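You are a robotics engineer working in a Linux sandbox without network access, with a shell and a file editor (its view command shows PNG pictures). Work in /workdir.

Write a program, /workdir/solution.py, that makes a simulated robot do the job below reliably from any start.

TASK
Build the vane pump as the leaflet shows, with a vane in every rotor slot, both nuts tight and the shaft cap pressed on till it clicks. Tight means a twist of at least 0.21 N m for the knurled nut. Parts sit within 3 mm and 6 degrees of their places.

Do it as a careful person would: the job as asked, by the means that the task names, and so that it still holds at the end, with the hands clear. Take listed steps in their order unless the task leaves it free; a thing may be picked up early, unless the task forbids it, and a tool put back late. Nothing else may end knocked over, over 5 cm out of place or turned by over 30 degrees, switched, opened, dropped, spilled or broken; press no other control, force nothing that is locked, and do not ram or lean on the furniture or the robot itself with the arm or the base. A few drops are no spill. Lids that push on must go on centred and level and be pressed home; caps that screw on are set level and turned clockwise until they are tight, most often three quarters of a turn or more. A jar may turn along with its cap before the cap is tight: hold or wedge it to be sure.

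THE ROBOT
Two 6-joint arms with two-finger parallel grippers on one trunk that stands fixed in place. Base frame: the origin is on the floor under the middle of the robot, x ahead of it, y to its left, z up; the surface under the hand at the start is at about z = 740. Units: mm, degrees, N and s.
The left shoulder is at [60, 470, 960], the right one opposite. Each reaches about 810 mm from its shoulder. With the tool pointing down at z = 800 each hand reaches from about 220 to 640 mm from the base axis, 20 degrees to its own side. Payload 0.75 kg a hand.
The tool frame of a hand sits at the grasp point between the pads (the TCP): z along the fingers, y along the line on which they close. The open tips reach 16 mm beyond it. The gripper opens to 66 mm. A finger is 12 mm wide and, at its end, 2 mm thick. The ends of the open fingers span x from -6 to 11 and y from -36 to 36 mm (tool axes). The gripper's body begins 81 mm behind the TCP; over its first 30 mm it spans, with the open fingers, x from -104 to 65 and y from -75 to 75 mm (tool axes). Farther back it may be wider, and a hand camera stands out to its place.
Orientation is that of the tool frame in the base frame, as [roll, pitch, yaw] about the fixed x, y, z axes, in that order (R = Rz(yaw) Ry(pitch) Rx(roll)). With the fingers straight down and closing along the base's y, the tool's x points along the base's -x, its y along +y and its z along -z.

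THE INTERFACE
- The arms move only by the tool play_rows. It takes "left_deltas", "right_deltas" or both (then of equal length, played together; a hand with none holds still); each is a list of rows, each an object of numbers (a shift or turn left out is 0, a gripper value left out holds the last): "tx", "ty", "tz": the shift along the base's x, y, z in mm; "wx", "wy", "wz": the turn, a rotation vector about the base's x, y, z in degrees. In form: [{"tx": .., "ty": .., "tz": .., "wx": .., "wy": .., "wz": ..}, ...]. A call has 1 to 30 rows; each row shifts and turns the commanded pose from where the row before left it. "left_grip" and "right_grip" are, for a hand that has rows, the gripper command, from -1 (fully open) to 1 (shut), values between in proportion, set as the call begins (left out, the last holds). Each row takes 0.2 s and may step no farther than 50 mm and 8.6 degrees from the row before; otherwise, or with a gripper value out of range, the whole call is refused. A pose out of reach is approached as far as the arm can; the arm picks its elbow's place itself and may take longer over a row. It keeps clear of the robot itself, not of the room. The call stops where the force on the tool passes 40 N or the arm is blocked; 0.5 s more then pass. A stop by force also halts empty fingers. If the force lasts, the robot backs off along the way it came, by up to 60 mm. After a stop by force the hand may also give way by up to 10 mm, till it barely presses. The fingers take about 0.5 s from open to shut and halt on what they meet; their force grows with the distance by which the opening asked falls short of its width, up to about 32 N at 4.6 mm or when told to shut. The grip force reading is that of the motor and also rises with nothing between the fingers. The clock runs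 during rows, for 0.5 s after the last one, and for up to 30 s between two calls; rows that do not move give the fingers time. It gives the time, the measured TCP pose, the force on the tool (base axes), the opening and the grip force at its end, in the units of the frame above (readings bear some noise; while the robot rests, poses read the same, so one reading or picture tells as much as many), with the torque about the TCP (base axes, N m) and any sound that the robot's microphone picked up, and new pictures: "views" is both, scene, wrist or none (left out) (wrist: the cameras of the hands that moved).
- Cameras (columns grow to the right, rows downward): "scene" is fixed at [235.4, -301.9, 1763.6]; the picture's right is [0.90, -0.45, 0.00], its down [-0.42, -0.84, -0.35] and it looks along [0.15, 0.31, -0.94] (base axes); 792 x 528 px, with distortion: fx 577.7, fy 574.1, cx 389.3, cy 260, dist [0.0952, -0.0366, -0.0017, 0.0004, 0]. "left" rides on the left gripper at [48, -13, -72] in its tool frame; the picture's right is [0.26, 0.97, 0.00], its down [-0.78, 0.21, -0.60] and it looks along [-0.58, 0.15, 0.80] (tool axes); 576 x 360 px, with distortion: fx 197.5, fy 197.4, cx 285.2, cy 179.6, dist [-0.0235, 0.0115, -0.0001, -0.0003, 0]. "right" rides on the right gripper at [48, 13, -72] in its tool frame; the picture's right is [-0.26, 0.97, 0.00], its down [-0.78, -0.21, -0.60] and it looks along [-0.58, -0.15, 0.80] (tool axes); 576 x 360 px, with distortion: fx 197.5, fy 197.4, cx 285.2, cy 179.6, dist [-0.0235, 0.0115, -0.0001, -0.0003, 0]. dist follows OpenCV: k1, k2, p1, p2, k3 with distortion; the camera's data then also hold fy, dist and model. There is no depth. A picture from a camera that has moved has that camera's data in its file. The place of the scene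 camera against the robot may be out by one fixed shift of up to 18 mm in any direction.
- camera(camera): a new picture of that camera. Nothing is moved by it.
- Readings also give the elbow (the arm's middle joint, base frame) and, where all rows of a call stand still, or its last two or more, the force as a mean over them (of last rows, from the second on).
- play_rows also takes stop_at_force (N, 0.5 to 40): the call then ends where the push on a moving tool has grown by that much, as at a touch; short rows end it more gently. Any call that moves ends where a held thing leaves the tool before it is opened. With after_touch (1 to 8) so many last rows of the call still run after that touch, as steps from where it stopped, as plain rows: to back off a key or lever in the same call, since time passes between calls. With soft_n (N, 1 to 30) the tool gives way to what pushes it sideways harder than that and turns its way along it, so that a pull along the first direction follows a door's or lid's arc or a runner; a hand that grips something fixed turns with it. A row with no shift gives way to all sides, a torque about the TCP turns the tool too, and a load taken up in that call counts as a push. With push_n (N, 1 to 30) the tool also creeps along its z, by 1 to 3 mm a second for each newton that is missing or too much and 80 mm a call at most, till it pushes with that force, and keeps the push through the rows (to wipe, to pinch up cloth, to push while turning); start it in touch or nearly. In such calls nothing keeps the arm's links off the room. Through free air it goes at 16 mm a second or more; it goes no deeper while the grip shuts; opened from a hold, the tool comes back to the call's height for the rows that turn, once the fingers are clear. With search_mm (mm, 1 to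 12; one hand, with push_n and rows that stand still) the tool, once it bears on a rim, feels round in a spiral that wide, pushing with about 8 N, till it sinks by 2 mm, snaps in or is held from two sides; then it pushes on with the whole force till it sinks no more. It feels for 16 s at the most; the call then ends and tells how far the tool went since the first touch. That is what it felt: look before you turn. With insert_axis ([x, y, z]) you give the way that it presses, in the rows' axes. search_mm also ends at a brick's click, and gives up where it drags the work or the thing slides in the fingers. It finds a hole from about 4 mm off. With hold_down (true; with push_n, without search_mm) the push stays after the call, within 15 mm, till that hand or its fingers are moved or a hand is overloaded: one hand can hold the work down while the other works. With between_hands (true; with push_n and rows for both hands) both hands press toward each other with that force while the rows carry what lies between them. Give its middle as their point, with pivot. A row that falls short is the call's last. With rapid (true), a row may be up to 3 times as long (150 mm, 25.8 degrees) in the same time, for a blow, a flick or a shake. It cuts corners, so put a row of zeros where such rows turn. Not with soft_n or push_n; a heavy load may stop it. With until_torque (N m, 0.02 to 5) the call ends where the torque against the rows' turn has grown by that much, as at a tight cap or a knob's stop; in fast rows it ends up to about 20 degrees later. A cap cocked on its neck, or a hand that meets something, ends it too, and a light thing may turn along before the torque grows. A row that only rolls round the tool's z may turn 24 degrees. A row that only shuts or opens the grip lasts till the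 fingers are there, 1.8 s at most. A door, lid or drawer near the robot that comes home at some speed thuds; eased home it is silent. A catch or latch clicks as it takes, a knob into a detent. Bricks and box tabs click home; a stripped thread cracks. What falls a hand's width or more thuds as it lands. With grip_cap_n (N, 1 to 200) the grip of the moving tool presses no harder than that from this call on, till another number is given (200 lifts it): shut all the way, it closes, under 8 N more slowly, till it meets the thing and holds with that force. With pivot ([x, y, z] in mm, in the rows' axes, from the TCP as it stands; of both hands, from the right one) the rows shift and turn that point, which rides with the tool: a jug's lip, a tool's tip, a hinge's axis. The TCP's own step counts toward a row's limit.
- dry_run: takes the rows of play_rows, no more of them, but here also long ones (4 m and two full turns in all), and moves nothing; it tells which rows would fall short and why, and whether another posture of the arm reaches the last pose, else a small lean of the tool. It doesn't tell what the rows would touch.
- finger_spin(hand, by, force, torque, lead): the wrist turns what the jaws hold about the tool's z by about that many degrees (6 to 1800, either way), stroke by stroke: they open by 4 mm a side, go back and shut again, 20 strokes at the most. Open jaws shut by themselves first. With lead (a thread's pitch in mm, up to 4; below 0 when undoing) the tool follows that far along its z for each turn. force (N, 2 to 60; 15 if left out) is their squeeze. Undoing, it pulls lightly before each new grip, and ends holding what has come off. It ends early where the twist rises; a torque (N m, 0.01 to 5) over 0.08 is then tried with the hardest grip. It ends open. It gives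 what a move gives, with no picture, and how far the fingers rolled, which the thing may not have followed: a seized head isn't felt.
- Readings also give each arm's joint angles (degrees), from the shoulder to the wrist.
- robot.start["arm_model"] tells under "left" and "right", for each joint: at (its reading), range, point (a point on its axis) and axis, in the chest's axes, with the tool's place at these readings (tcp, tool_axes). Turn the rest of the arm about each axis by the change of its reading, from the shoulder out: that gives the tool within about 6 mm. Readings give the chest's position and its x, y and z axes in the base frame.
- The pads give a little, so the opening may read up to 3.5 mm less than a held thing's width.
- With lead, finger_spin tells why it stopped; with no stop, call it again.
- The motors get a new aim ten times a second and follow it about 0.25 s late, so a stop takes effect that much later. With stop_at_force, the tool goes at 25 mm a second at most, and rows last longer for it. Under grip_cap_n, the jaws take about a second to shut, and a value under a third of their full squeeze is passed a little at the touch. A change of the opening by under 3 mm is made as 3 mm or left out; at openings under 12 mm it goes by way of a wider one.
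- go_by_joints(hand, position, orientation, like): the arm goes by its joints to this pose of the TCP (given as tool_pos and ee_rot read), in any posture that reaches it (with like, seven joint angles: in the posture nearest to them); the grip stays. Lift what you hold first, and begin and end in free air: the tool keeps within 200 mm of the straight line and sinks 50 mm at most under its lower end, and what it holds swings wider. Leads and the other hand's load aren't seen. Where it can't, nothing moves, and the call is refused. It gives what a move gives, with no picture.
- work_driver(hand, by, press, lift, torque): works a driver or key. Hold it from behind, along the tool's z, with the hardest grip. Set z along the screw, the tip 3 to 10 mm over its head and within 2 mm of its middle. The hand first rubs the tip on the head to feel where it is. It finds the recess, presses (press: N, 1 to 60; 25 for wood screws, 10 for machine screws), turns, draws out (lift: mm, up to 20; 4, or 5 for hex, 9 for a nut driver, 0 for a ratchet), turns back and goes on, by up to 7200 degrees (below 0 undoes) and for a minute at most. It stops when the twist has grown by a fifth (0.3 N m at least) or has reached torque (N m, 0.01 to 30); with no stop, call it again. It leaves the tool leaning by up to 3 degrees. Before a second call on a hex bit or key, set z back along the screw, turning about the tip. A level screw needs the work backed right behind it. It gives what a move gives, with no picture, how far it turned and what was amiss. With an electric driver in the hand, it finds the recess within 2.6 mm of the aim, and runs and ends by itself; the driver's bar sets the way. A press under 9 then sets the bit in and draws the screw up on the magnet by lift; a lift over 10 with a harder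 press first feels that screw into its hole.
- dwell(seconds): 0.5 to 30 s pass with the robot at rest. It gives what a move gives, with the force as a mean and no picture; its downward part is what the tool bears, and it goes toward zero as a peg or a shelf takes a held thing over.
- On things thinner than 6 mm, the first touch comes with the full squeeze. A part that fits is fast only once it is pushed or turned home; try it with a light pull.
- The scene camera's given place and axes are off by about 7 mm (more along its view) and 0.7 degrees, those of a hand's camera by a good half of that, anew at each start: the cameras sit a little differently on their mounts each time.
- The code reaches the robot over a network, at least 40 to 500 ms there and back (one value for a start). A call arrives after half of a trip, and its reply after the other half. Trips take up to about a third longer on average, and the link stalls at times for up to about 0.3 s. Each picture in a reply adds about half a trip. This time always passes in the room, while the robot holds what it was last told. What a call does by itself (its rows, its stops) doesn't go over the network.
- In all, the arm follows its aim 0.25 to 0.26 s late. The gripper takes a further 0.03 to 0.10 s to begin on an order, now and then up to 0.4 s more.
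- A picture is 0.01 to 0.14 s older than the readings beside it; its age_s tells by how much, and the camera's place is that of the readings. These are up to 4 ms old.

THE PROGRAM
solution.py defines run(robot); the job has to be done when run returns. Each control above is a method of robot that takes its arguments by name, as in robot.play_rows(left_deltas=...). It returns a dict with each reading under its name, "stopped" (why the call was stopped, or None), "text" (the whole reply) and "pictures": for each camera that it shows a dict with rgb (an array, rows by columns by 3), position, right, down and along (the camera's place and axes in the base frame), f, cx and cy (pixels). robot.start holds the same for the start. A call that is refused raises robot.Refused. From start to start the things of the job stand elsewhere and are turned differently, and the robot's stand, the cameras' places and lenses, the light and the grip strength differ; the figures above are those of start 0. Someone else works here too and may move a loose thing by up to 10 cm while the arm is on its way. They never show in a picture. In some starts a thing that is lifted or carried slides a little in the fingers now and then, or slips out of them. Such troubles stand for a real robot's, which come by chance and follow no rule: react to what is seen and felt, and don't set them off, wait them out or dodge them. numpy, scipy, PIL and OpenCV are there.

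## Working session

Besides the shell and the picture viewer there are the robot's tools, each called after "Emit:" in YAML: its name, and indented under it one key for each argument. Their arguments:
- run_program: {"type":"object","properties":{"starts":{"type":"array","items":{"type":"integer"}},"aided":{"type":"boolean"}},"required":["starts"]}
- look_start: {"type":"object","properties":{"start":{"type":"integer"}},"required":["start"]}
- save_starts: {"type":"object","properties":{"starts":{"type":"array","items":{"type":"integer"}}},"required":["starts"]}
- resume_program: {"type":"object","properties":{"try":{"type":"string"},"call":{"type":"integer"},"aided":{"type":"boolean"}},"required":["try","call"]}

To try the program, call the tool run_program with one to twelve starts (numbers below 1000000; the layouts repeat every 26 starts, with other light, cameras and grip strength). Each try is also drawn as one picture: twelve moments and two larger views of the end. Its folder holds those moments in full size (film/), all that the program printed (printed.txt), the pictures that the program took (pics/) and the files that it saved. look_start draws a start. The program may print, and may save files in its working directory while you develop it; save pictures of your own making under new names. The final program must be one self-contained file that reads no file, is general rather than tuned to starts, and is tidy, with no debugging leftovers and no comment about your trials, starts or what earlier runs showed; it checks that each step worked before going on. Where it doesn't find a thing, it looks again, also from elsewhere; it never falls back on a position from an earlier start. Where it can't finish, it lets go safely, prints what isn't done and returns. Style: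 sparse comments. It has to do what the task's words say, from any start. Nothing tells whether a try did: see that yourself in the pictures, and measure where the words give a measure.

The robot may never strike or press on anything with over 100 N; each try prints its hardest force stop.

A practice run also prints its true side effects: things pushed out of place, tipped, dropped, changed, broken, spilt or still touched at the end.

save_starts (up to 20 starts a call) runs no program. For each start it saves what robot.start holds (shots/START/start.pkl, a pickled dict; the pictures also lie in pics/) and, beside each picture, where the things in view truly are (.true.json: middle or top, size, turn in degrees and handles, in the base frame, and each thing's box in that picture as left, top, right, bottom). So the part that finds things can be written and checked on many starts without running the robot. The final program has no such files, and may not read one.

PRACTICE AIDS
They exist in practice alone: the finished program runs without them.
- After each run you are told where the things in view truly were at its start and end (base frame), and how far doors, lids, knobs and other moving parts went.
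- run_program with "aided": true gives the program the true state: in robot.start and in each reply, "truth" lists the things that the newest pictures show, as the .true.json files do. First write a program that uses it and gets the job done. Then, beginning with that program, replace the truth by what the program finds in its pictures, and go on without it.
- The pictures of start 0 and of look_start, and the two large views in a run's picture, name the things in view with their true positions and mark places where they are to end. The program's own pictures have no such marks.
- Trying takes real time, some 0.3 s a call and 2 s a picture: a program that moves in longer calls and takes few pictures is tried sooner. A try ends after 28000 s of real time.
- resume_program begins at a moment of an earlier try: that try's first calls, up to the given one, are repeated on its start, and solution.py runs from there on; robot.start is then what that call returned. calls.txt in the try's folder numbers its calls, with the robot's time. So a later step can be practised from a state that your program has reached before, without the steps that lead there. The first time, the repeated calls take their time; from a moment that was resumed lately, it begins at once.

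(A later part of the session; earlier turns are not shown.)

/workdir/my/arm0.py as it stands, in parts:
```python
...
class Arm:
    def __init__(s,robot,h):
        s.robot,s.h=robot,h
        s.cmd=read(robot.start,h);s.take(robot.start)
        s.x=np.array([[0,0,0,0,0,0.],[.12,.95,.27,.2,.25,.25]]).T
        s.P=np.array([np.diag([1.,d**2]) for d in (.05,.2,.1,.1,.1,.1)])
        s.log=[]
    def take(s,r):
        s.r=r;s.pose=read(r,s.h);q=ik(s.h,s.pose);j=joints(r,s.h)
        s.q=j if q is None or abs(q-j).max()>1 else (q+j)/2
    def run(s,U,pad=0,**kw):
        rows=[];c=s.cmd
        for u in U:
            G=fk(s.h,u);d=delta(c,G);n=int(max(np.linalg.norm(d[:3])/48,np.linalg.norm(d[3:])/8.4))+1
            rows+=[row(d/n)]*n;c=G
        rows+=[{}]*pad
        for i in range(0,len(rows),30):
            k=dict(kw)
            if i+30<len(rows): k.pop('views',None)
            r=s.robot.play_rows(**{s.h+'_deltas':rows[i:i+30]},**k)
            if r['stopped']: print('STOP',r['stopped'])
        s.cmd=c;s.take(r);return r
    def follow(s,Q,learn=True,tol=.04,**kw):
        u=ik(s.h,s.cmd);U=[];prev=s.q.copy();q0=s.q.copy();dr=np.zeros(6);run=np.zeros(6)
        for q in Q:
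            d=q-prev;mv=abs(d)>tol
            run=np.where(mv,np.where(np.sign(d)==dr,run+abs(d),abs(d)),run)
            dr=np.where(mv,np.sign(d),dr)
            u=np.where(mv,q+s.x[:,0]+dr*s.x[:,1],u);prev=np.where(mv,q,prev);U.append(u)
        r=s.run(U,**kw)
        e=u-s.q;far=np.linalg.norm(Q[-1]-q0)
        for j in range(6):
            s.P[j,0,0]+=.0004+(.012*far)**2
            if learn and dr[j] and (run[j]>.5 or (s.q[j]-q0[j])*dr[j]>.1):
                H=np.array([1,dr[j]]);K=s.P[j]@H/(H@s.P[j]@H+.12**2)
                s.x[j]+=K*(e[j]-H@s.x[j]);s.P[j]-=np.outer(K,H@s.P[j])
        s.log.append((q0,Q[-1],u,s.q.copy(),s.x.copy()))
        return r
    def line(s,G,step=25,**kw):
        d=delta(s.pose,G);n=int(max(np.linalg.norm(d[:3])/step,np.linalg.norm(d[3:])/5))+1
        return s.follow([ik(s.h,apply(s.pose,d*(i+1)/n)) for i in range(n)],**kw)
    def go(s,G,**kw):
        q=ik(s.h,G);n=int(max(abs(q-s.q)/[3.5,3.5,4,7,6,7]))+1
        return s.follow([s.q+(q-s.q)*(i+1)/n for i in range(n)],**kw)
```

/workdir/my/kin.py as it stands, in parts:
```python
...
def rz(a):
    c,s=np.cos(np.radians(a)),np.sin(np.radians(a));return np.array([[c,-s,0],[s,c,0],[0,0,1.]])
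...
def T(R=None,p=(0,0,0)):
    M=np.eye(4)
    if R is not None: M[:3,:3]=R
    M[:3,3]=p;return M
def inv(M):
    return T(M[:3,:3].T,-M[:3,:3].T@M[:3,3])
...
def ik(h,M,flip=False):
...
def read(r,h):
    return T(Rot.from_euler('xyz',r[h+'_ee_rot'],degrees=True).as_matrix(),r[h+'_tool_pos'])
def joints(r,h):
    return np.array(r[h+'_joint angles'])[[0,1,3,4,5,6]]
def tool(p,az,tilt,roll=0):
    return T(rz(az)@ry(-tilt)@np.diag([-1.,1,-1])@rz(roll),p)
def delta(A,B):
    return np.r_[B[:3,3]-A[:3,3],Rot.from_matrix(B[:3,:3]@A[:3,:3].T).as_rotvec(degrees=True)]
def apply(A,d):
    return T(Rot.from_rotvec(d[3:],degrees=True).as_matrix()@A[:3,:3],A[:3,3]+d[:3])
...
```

View /workdir/my/a.png

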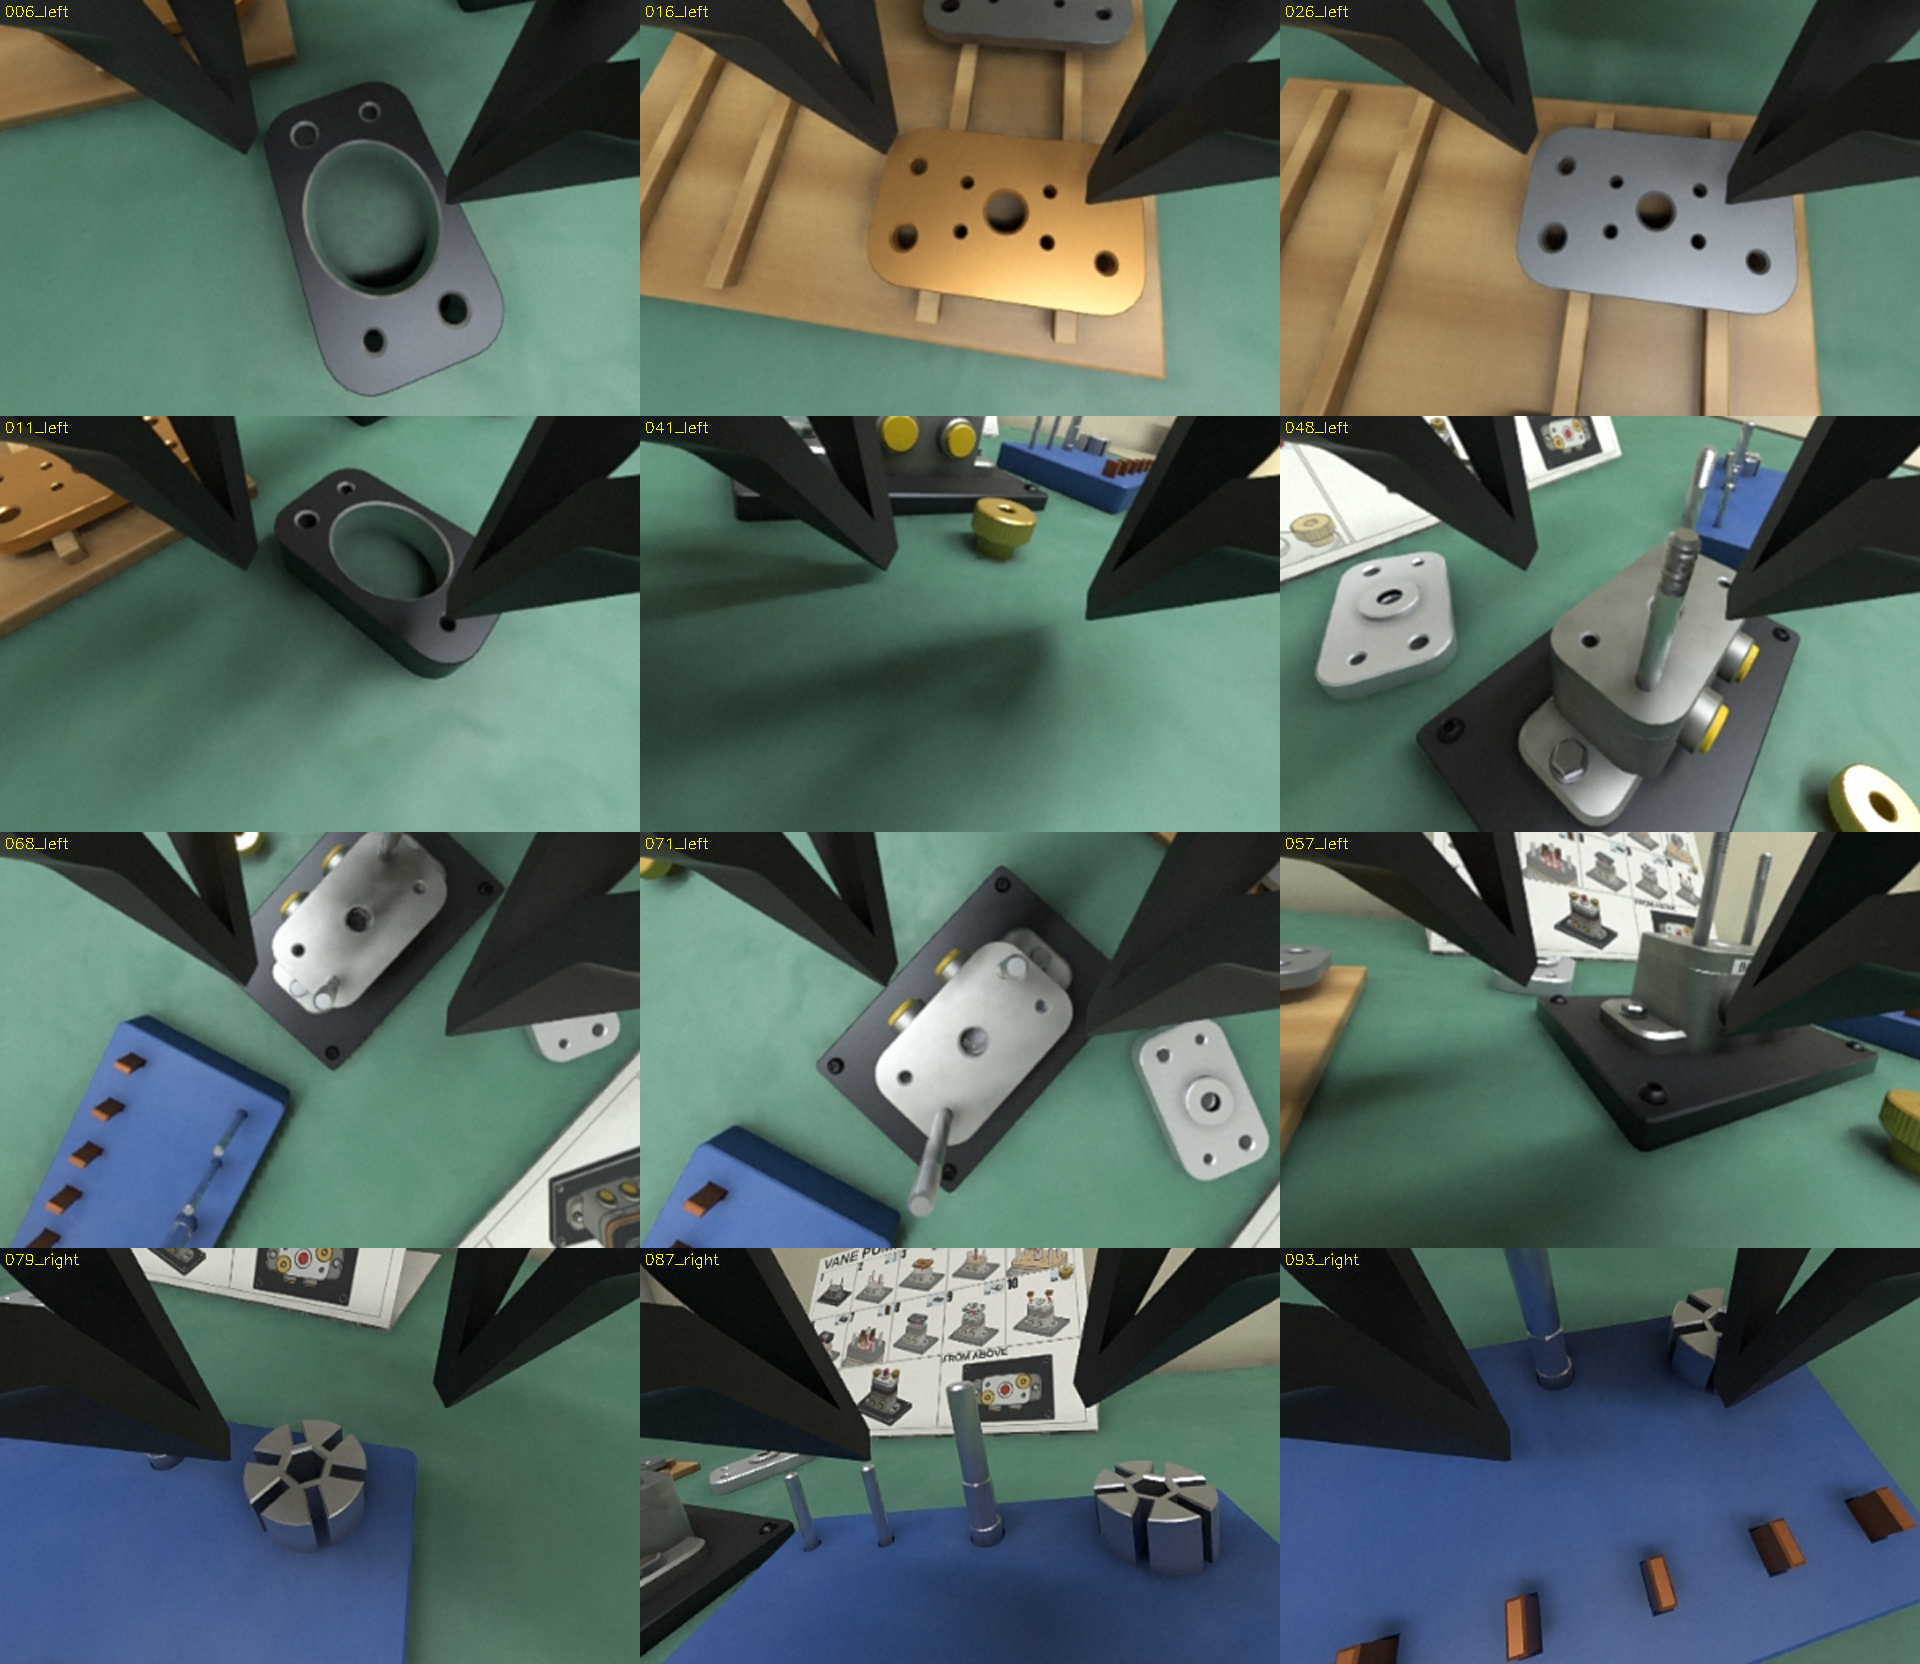

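```bash
cd /workdir; cat > my/vis0.py <<'E'
import numpy as np, cv2
from kin import *
from scipy.optimize import least_squares
class View:
    def __init__(s,p):
        s.rgb=p['rgb'];s.T=T(np.array([p['right'],p['down'],p['along']]).T,p['position'])
        u,_,vt=np.linalg.svd(s.T[:3,:3]);s.T[:3,:3]=u@vt
        s.K=np.array([[p['f'],0,p['cx']],[0,p.get('fy',p['f']),p['cy']],[0,0,1]]);s.dist=np.array(p.get('dist',np.zeros(5)),float)
    def pix(s,C):
        z=np.maximum(C[...,2],1e-3);x=C[...,0]/z;y=C[...,1]/z;r=np.minimum(x*x+y*y,4);k1,k2,p1,p2,k3=s.dist
        g=1+r*(k1+r*(k2+r*k3))
        return np.stack([s.K[0,0]*(x*g+2*p1*x*y+p2*(r+2*x*x))+s.K[0,2],s.K[1,1]*(y*g+p1*(r+2*y*y)+2*p2*x*y)+s.K[1,2]],-1)
    def ray(s,uv):
        n=cv2.undistortPoints(np.array(uv,float).reshape(-1,1,2),s.K,s.dist)[:,0]
        return np.c_[n,np.ones(len(n))]
def xf(M,P): return np.asarray(P)@M[:3,:3].T+M[:3,3]
def rect(v,M,z,ext=(-60,60,-40,40),sc=8):
    """M: camera<-object"""
    x,y=np.meshgrid(np.arange(ext[0],ext[1],1/sc),np.arange(ext[3],ext[2],-1/sc))
    uv=v.pix(xf(M,np.stack([x,y,x*0+z],-1))).astype(np.float32)
    im=cv2.remap(v.rgb,uv[...,0],uv[...,1],cv2.INTER_CUBIC)
    for X in range(int(np.ceil(ext[0]/10)*10),ext[1],10):
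        for Y in range(int(np.ceil(ext[2]/10)*10),ext[3],10):
            cv2.circle(im,(int((X-ext[0])*sc),int((ext[3]-Y)*sc)),3 if X==Y==0 else 1,(255,0,0),-1)
    return im
def rrect(hx,hy,r,z,c=(0,0),ds=2.5):
    P=[];D=[]
    for k,(sx,sy) in enumerate(((1,1),(-1,1),(-1,-1),(1,-1))):
        n=max(int(r*np.pi/2/ds+.5),3) if r else 0
        a=(k+(np.arange(n)+.5)/max(n,1))*np.pi/2
        P.append(np.c_[sx*(hx-r)+r*np.cos(a),sy*(hy-r)+r*np.sin(a)]);D.append(np.c_[-np.sin(a),np.cos(a)])
        L=(hx-r,hy-r)[k%2];n=int(2*L/ds+.5);t=((np.arange(n)+.5)/max(n,1)*2-1)*L
        d=np.array([(-1,0),(0,-1),(1,0),(0,1)][k]);o=np.array([(0,hy),(-hx,0),(0,-hy),(hx,0)][k])
        P.append(o+t[:,None]*d);D.append(np.tile(d,(n,1)))
    P=np.vstack(P)+c;D=np.vstack(D)
    return np.c_[P,np.full(len(P),z)],np.c_[D,np.zeros(len(P))]
def circ(r,z,c=(0,0),ds=2.5): return rrect(r,r,r,z,c,ds)
def peaks(v,uv,n,L):
    im=getattr(v,'f',None)
    if im is None: im=v.f=cv2.GaussianBlur(np.sqrt(v.rgb.astype(np.float32)+8)*16,(0,0),.6)
    d=np.arange(-L-1,L+1.01,.5);t=n[:,::-1]*[1,-1];pr=0
    for o in(-1,0,1):
        m=(uv[:,None]+d[None,:,None]*n[:,None]+o*t[:,None]).astype(np.float32)
        pr=pr+cv2.remap(im,m[...,0],m[...,1],cv2.INTER_LINEAR,borderMode=cv2.BORDER_REPLICATE)/3
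    g=np.linalg.norm(pr[:,2:]-pr[:,:-2],axis=2)
    a,b,c=g[:,:-2],g[:,1:-1],g[:,2:]
    pk=(b>=a)&(b>c);off=d[2:-2]+.25*(a-c)/np.minimum(a-2*b+c,-1e-6)*pk
    return off,np.where(pk,b,0)
def fitp(views,curves,x0,sig,anneal=(5,4,3,2,1.5,1,1,1),Ms=None):
    """curves(x) -> list per view of (P,D) in the camera frame"""
    x=np.array(x0,float)
    for s in anneal:
        obs=[]
        for v,(P,D) in zip(views,curves(x)):
            uv=v.pix(P);t=v.pix(P+D*.1)-uv;t/=np.linalg.norm(t,axis=1)[:,None]+1e-9;n=t[:,::-1]*[1,-1]
            off,g=peaks(v,uv,n,int(2.5*s+1));w=g/(g+15)*np.exp(-off**2/(2*s*s));k=w.argmax(1);i=np.arange(len(k))
            ok=(uv>2).all(1)&(uv<np.array(v.rgb.shape[1::-1])-3).all(1)
            obs.append((uv+n*off[i,k][:,None],n,np.sqrt(w[i,k])*ok))
        f=lambda x:np.concatenate([((v.pix(P)-o)*n).sum(1)*w for v,(P,D),(o,n,w) in zip(views,curves(x),obs)]+[(x-x0)/sig])
        x=least_squares(f,x,loss='soft_l1',f_scale=s*.5,max_nfev=4).x
    return x
def cat(*c): return np.vstack([a for a,b in c]),np.vstack([b for a,b in c])
def draw(v,P,sc=3,crop=None):
    im=cv2.resize(v.rgb,None,fx=sc,fy=sc,interpolation=cv2.INTER_CUBIC)
    uv=(v.pix(P)+.5)*sc-.5
    for u in uv: cv2.circle(im,tuple((u*4).round().astype(int).clip(-9999,19999).tolist()),5,(255,0,255),-1,cv2.LINE_AA,2)
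    return im
def save(name,ims,cols=1):
    h=max(i.shape[0] for i in ims);w=max(i.shape[1] for i in ims)
    ims=[cv2.copyMakeBorder(np.ascontiguousarray(i),0,h-i.shape[0],0,w-i.shape[1],0) for i in ims]
    while len(ims)%cols: ims.append(np.zeros_like(ims[0]))
    cv2.imwrite(name,np.vstack([np.hstack(ims[i:i+cols]) for i in range(0,len(ims),cols)])[:,:,::-1])
E
cat > my/t.py <<'E'
import sys;sys.path.insert(0,'my')
import pickle
from vis0 import *
np.set_printoptions(precision=2,suppress=True,linewidth=200)
S=pickle.load(open('runs/008_start11/shots.pkl','rb'))
def un(p): return (500-(p[0]%640+.5)/1.6-.5+0,260-(p[1]%416+.5)/1.6-.5)
def pnp(v,obj,px,M0):
    px=np.array([un(p) for p in px])
    x=least_squares(lambda x:(v.pix(xf(apply(M0,x),np.array(obj,float)))-px).ravel(),np.zeros(6)).x
    return apply(M0,x)
ims=[]
for i,W,pts in ((0,T(rz(8),[332,258,762]),[(370,112),(303,134),(374,341),(454,309)]),(2,T(rz(-88),[456,337,766]),None),(4,T(rz(-88),[560,340,766]),None),(12,T(rz(-98),[480,93,795]),None)):
    v=View(S[i][2]);M0=inv(v.T)@W
    best=None
    C=rrect(48,29,13,0)
    cen={0:(372,218),2:(1006,212),4:(1656,211),12:(974,1041)}[i]
    r=v.ray([un(cen)])[0];M0[:3,3]=r*M0[2,3]
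    def cur(x):
        M=apply(M0,x[:6]);P,D=rrect(48,29,13,0);return [(xf(M,P),D@M[:3,:3].T)]
    x=fitp([v],cur,np.zeros(6),np.array([5,5,5,3,3,3]),anneal=(8,8,6,5,4,3,2,1.5,1,1));M=apply(M0,x)
    print(i,x,delta(W,v.T@M))
    ims.append(rect(v,M,0,(-56,56,-36,36),8))
save('my/a.png',ims,2)
E
python3 my/t.py
```

```text
0 [ 0.05  0.25  8.25  0.11 -2.16  3.77] [ 6.47 -0.97 -6.21 -0.44  0.55 -4.29]
2 [-2.19  0.34  4.61  6.59 -1.05  5.38] [ 6.09 -0.99 -2.63  0.57  7.01 -4.9 ]
4 [-2.28 -0.06  5.17  7.48  0.04  4.97] [ 5.61 -1.83 -3.55  1.3   7.9  -4.08]
12 [ 0.15 -0.47 -0.28  0.1  -3.85 -4.  ] [-3.82  6.23  0.76  2.27 -3.41  3.76]
```

View /workdir/my/a.png

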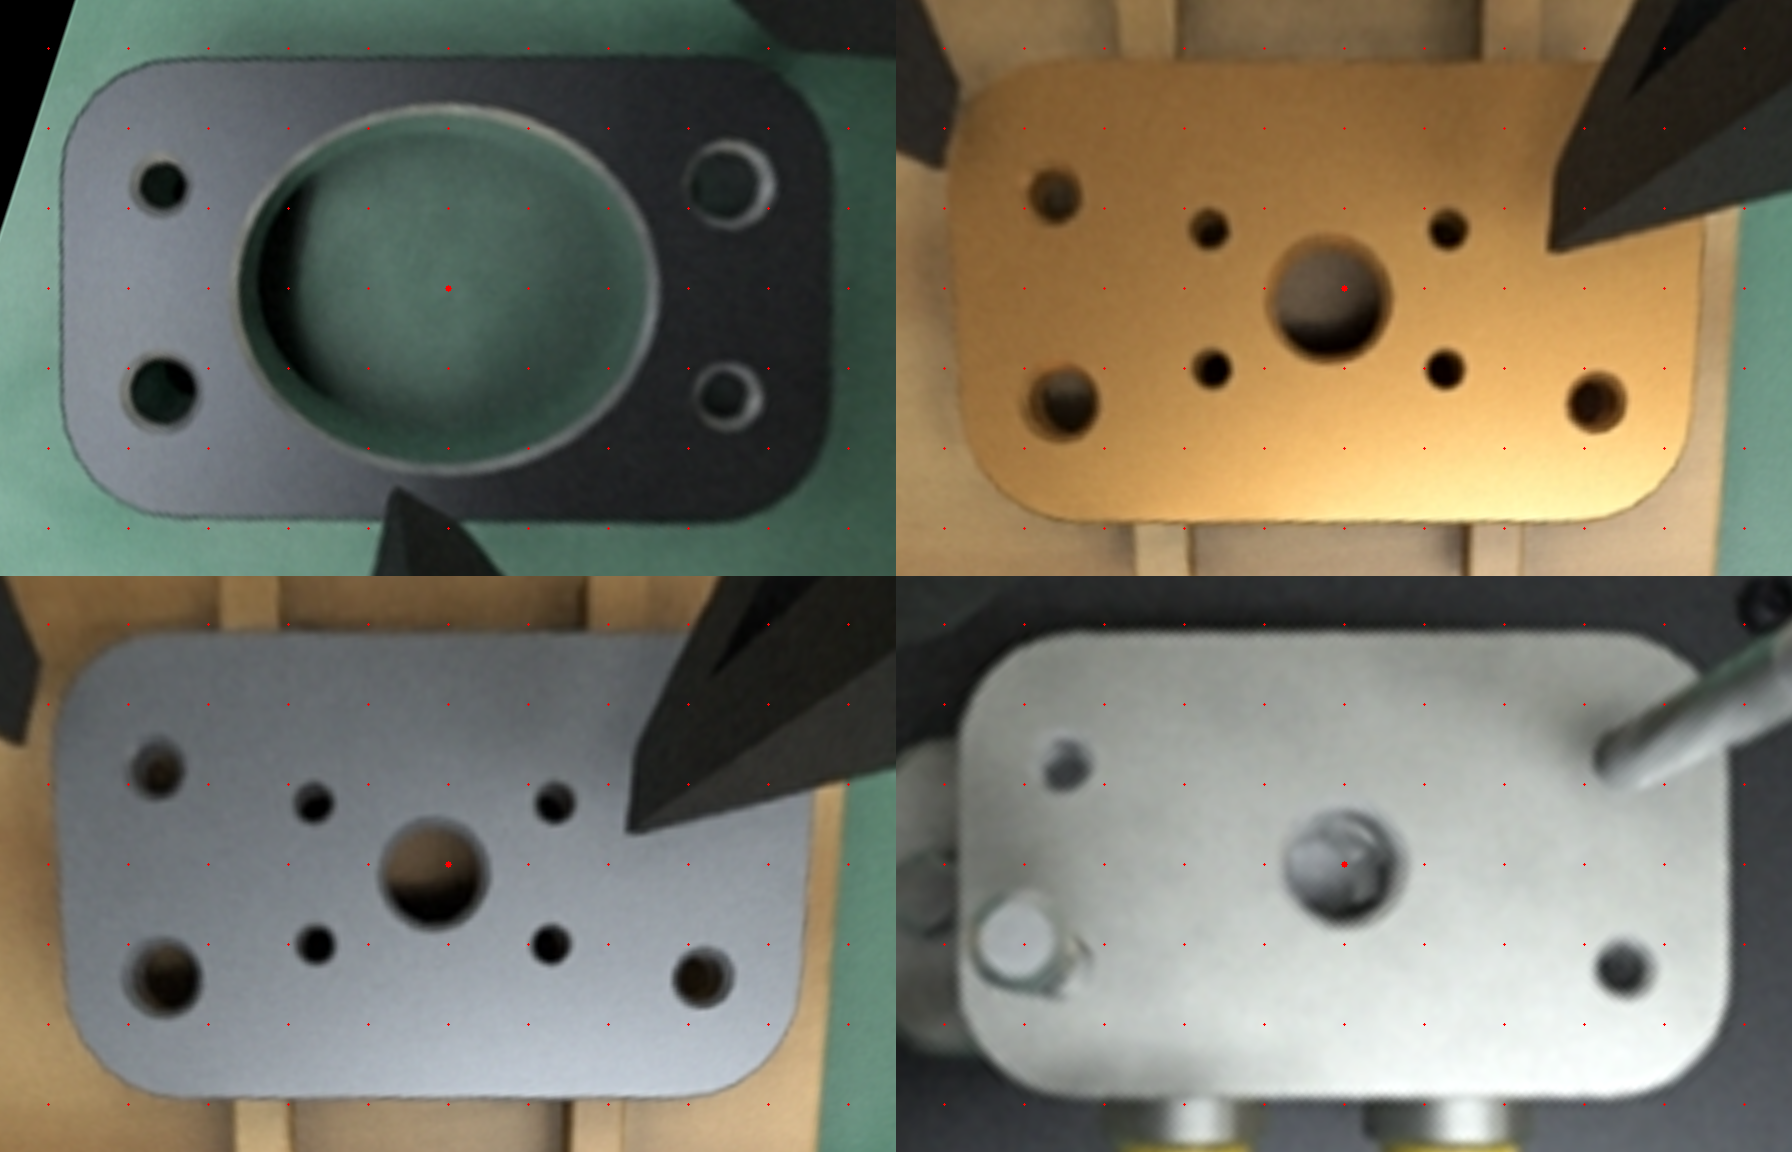

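```bash
cd /workdir; cat > my/t.py <<'E'
import sys;sys.path.insert(0,'my')
import pickle
from vis0 import *
S=pickle.load(open('runs/008_start11/shots.pkl','rb'))
ims=[]
for i in (18,20,22,24,21,23):
    im=S[i][2]['rgb'];im=(255*(im/255.)**.55).astype(np.uint8)
    im=cv2.resize(im,None,fx=1.5,fy=1.5,interpolation=cv2.INTER_CUBIC)
    ims.append(im)
save('my/a.png',ims,2)
E
python3 my/t.py
```

```text
(no output)
```

View /workdir/my/a.png

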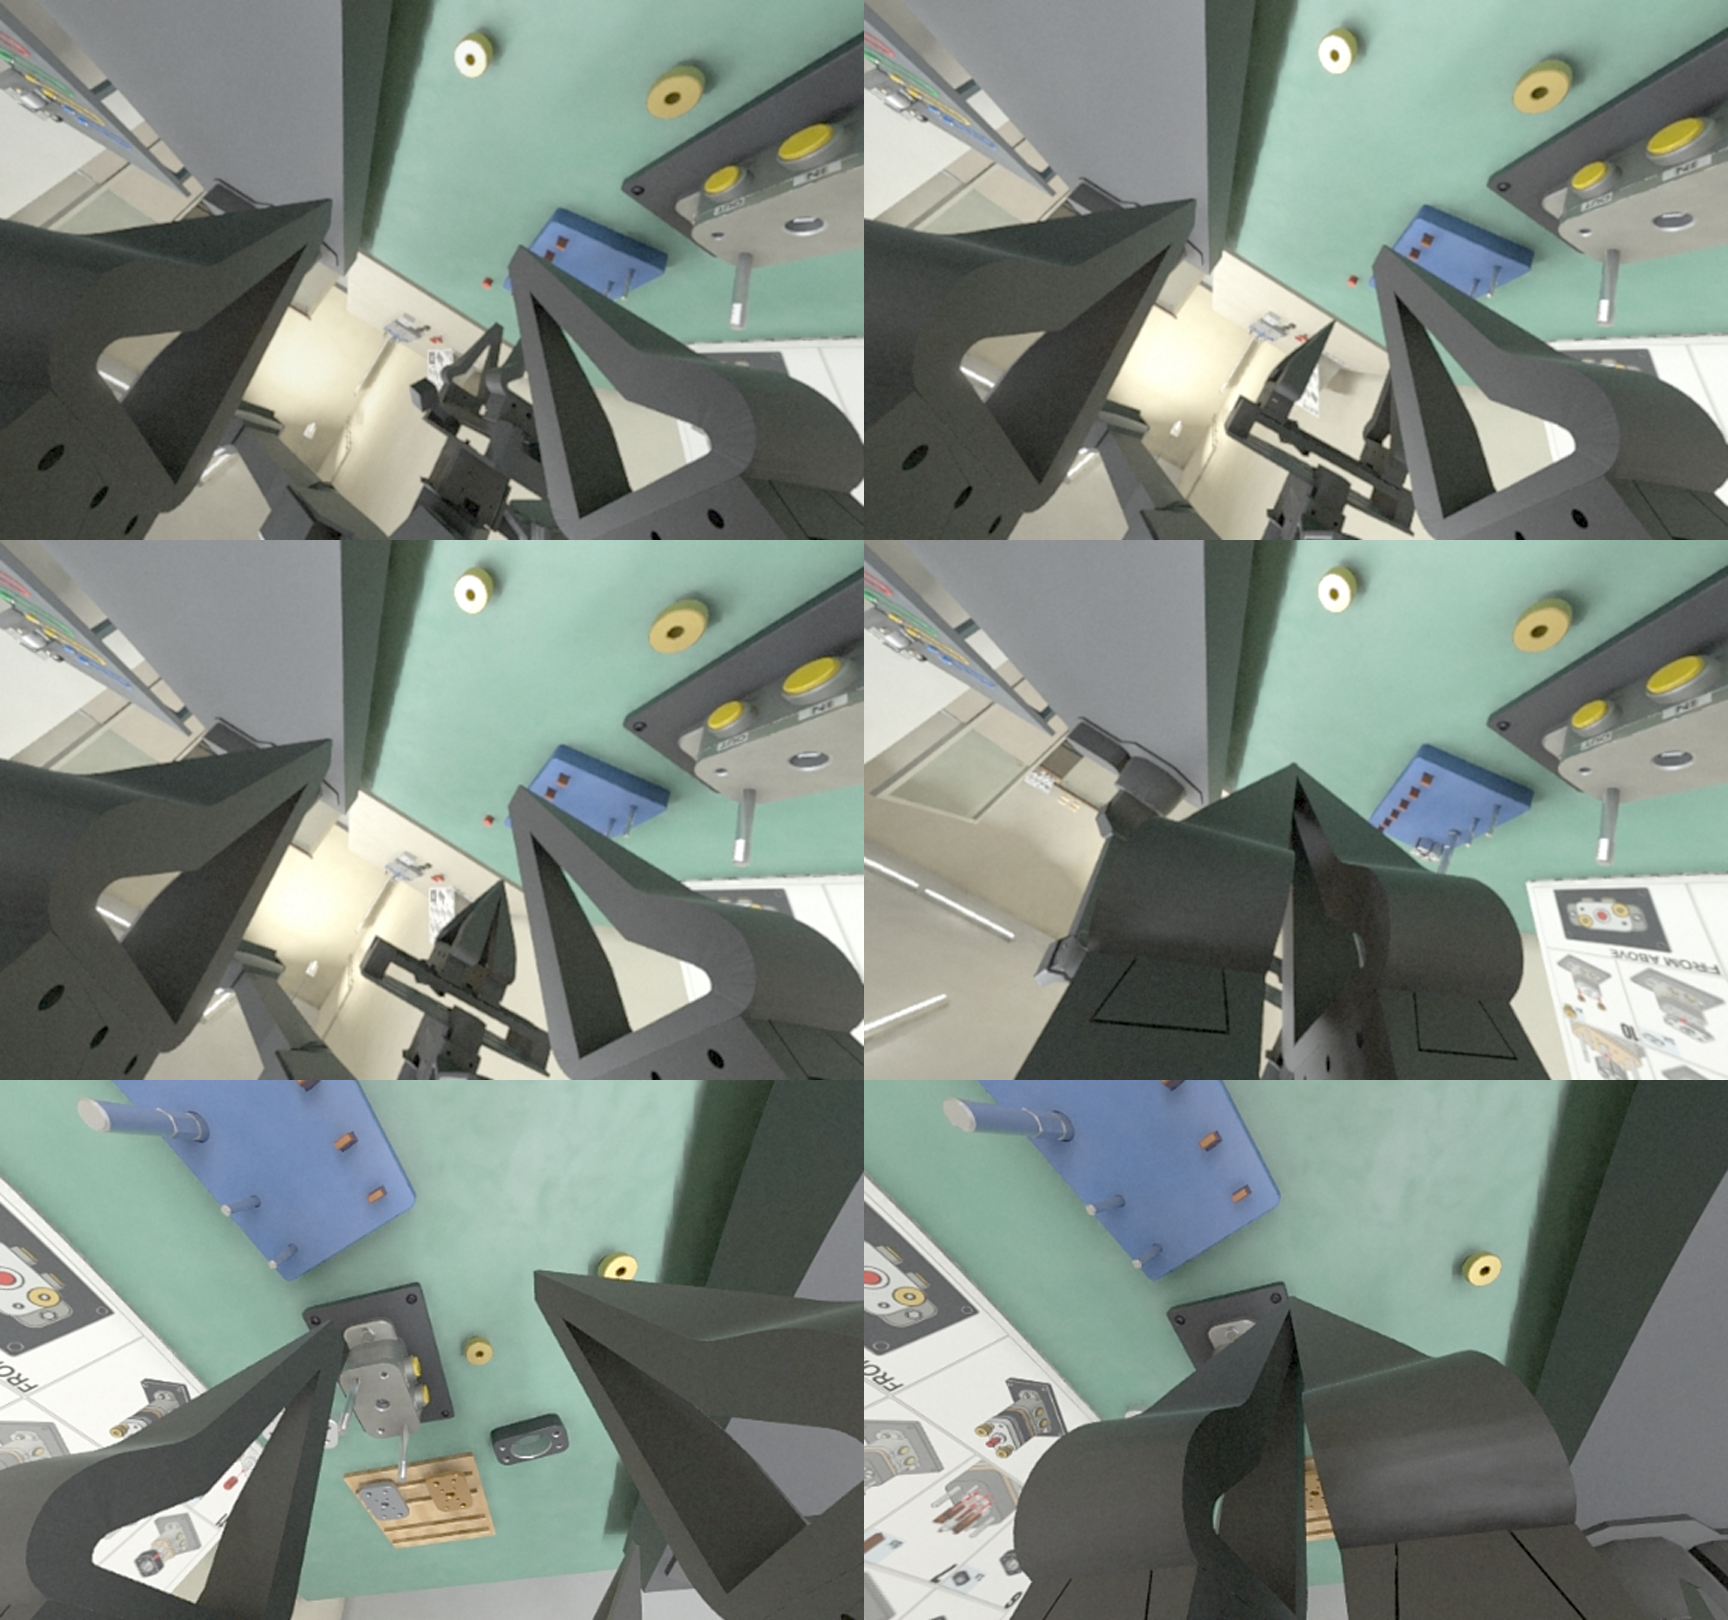

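```bash
cd /workdir; cat >> my/kin.py <<'E'
LO=np.array([-175,-104,2,-175,-105,-175.]);HI=np.array([175,70,178,175,126,175.])
def ikn(h,M,near):
    best=None
    for f in (False,True):
        q=ik(h,M,f)
        if q is None: return None
        if best is None or abs(q-near).sum()<abs(best-near).sum(): best=q
    return best
E
python3 - <<'E'
s=open('/workdir/my/arm0.py').read()
s=s.replace("q=ik(s.h,s.pose);j=joints(r,s.h)\n        s.q=j if q is None or abs(q-j).max()>1 else (q+j)/2","j=joints(r,s.h);q=ikn(s.h,s.pose,j)\n        s.q=j if q is None else np.where(abs(q-j)<.15,(q+j)/2,j)")
s=s.replace("u=ik(s.h,s.cmd);U=[]","u=ikn(s.h,s.cmd,s.q);U=[]")
s=s.replace("        return s.follow([ik(s.h,apply(s.pose,d*(i+1)/n)) for i in range(n)],**kw)","        Q=[s.q]\n        for i in range(n): Q.append(ikn(s.h,apply(s.pose,d*(i+1)/n),Q[-1]))\n        return s.follow(Q[1:],**kw)")
s=s.replace("[.12,.95,.27,.2,.25,.25]","[.1,.95,.35,.1,.1,.1]")
s=s.replace("if learn and dr[j] and","if learn and dr[j] and (j<3 or abs(e[3:]).max()<2) and")
s=s.replace("            if r['stopped']: print('STOP',r['stopped'])\n","            if r['stopped']:\n                print('STOP',r['stopped']);s.take(r);s.cmd=s.pose.copy();return r\n")
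s+='''    def sync(s,G):
        q=ik(s.h,G)
        s.take(s.robot.go_by_joints(hand=s.h,position=G[:3,3].tolist(),orientation=Rot.from_matrix(G[:3,:3]).as_euler('xyz',degrees=True).tolist(),like=np.insert(q,2,0).tolist()))
        s.cmd=G.copy();print(s.h,'sync',q-s.q,s.r['time'],s.r['stopped'])
    def grip(s,w,pad=3,**kw):
        s.take(s.robot.play_rows(**{s.h+'_deltas':[{}]*pad,s.h+'_grip':1-w/33},**kw));return s.r[s.h+'_opening']
'''
open('/workdir/my/arm0.py','w').write(s)
E
cat > solution.py <<'E'
import sys, pickle, time
sys.path.insert(0,'/workdir/my')
from arm0 import *
np.set_printoptions(precision=1,suppress=True,linewidth=200,floatmode='fixed',sign=' ')
CAM={'left':np.array([48,-13,-72.]),'right':np.array([48,13,-72.])}
def run(robot):
    a=Arm(robot,'right');b=Arm(robot,'left')
    shots=[]
    def snap(arm,tag,*others):
        for x in (arm,)+others:
            r=robot.camera(camera=x.h)
            shots.append((tag,x.h,r['pictures'][x.h],x.pose.copy(),x.q.copy(),x.r[x.h+'_opening'],a.pose.copy(),b.pose.copy()))
            print(len(shots)-1,tag,x.h,x.pose[:3,3],x.q,x.x[:,0],x.r[x.h+'_opening'],file=f)
    f=open('out.txt','w')
    def at(arm,tag,p,az,tilt,roll=0):
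        G=tool(p,az,tilt,roll)
        if ik(arm.h,G) is None: print('unreach',tag,file=f);return
        arm.go(G);snap(arm,tag)
    a.sync(tool([330,-600,950],0,0));b.sync(tool([330,600,950],0,0))
    a.go(tool([380,-650,860],-20,-10));b.go(tool([380,650,860],20,-10))
    for w in (66,50,34,18,6,0,66):
        a.grip(w);b.grip(w);snap(a,'own',b)
    a.go(tool([380,-650,950],-20,0));b.go(tool([380,650,950],20,0))
    for off in (0,3,8):
        a.go(tool([560,-520,900],-5.7+off,40))
        for z in (860,830,815,800,790,800,830,900):
            G=tool([560,-520,z],-5.7+off,48);a.line(G,step=10);print('sing',off,z,delta(G,a.pose),a.q,a.r['time'],file=f)
    a.go(tool([400,-300,980],0,0));b.go(tool([400,300,980],0,0))
    a.go(tool([350,-50,930],0,0));b.go(tool([350,60,900],-90,25));snap(b,'finger')
    a.go(tool([350,-45,930],90,0));snap(b,'finger')
    a.go(tool([350,-90,930],90,0));a.go(tool([350,-90,930],170,0));a.go(tool([350,-50,930],170,0));snap(b,'finger')
    a.go(tool([400,-300,980],0,0));b.go(tool([400,300,980],0,0))
    at(b,'base',[470,130,920],-45,10)
    at(b,'base',[500,150,900],-70,15)
    at(b,'base',[470,100,900],-10,15)
    at(b,'base',[490,80,900],-45,25)
    at(b,'base',[430,160,870],-45,25)
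    at(b,'base',[470,190,840],-85,25)
    b.go(tool([500,220,920],-45,20))
    at(b,'cover',[600,175,830],-30,20)
    at(b,'cover',[620,200,800],-60,25)
    b.go(tool([560,220,920],-45,20));b.go(tool([400,300,980],0,0))
    at(a,'base',[440,30,900],48,35)
    at(a,'base',[490,80,900],48,45)
    at(a,'base',[430,70,890],20,45)
    a.go(tool([450,-150,950],20,10))
    at(a,'tray',[500,-160,900],20,0)
    at(a,'tray',[470,-130,850],40,20)
    at(a,'rotor',[560,-205,830],25,5)
    at(a,'rotor',[550,-215,805],60,25)
    a.go(tool([500,-220,900],20,10))
    at(a,'tray',[480,-260,850],70,20)
    pickle.dump(shots,open('shots.pkl','wb'));f.close()
E
```

```text
(no output)
```

Emit:
run_program:
  starts: [11]

```text
start 11: the program ran to its end; ended at 175 s after 118 calls; force stops 5, the hardest at 53 N; side effects: none; picture: runs/009_start11/film.png
truly, at the start (base frame, mm): bronze wear plate middle [456.0, 337.0, 762.0], turned -88.0 degrees; cam ring middle [332.0, 258.0, 751.0], turned 8.0 degrees; steel port plate middle [560.0, 340.0, 762.0], turned -88.0 degrees; pump cover middle [618.0, 164.0, 749.0], turned 155.0 degrees; dowel pin middle [510.0, -50.0, 778.0], turned -75.0 degrees; dowel pin middle [521.0, -88.0, 778.0], turned -75.0 degrees; pump shaft middle [534.0, -137.0, 791.0], turned -75.0 degrees; slotted rotor middle [547.0, -206.0, 777.0], turned -75.0 degrees; pump vane middle [431.0, -72.0, 770.0], turned 15.0 degrees; pump vane middle [441.0, -106.0, 770.0], turned 15.0 degrees; pump vane middle [450.0, -141.0, 770.0], turned 15.0 degrees; pump vane middle [460.0, -176.0, 770.0], turned 15.0 degrees; pump vane middle [469.0, -210.0, 770.0], turned 15.0 degrees; pump vane middle [479.0, -245.0, 770.0], turned 15.0 degrees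; knurled nut middle [246.0, 35.0, 751.0], turned 113.0 degrees; knurled nut middle [378.0, 93.0, 751.0], turned -81.0 degrees
truly, at the end (base frame, mm): bronze wear plate middle [456.0, 337.0, 762.0], turned -88.0 degrees; cam ring middle [332.0, 258.0, 751.0], turned 8.0 degrees; steel port plate middle [560.0, 340.0, 762.0], turned -88.0 degrees; pump cover middle [618.0, 164.0, 749.0], turned 155.0 degrees; dowel pin middle [510.0, -50.0, 778.0], turned -75.0 degrees; dowel pin middle [521.0, -88.0, 778.0], turned -75.0 degrees; pump shaft middle [534.0, -137.0, 791.0], turned -75.0 degrees; slotted rotor middle [547.0, -206.0, 777.0], turned -75.0 degrees; pump vane middle [431.0, -72.0, 770.0], turned 15.0 degrees; pump vane middle [441.0, -106.0, 770.0], turned 15.0 degrees; pump vane middle [450.0, -141.0, 770.0], turned 15.0 degrees; pump vane middle [460.0, -176.0, 770.0], turned 15.0 degrees; pump vane middle [469.0, -210.0, 770.0], turned 15.0 degrees; pump vane middle [479.0, -245.0, 770.0], turned 15.0 degrees; knurled nut middle [246.0, 35.0, 751.0], turned 113.0 degrees; knurled nut middle [378.0, 93.0, 751.0], turned -81.0 degrees
right sync [-0.2 -1.4  0.1 -0.1 -0.4 -0.1] 2.3 None
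left sync [-0.2 -1.1 -0.1 -0.0 -0.0 -0.3] 4.6 None
STOP stopped in row 6 (right hand): the force on the tool passed its limit at 40 N (the readings are from after the stop); the commanded pose is now the measured one
STOP stopped in row 4 (right hand): the force on the tool passed its limit at 53 N (the readings are from after the stop); the commanded pose is now the measured one
STOP stopped in row 3 (right hand): the force on the tool passed its limit at 50 N (the readings are from after the stop); the commanded pose is now the measured one
STOP stopped in row 3 (right hand): the force on the tool passed its limit at 48 N (the readings are from after the stop); the commanded pose is now the measured one
STOP stopped in row 3 (right hand): the force on the tool passed its limit at 50 N (the readings are from after the stop); the commanded pose is now the measured one
STOP stopped in row 6 (right hand): the arm was blocked (hand on the other arm); the commanded pose is now the measured one
STOP stopped in row 10 (right hand): the arm was blocked (hand on the other arm); the commanded pose is now the measured one
```

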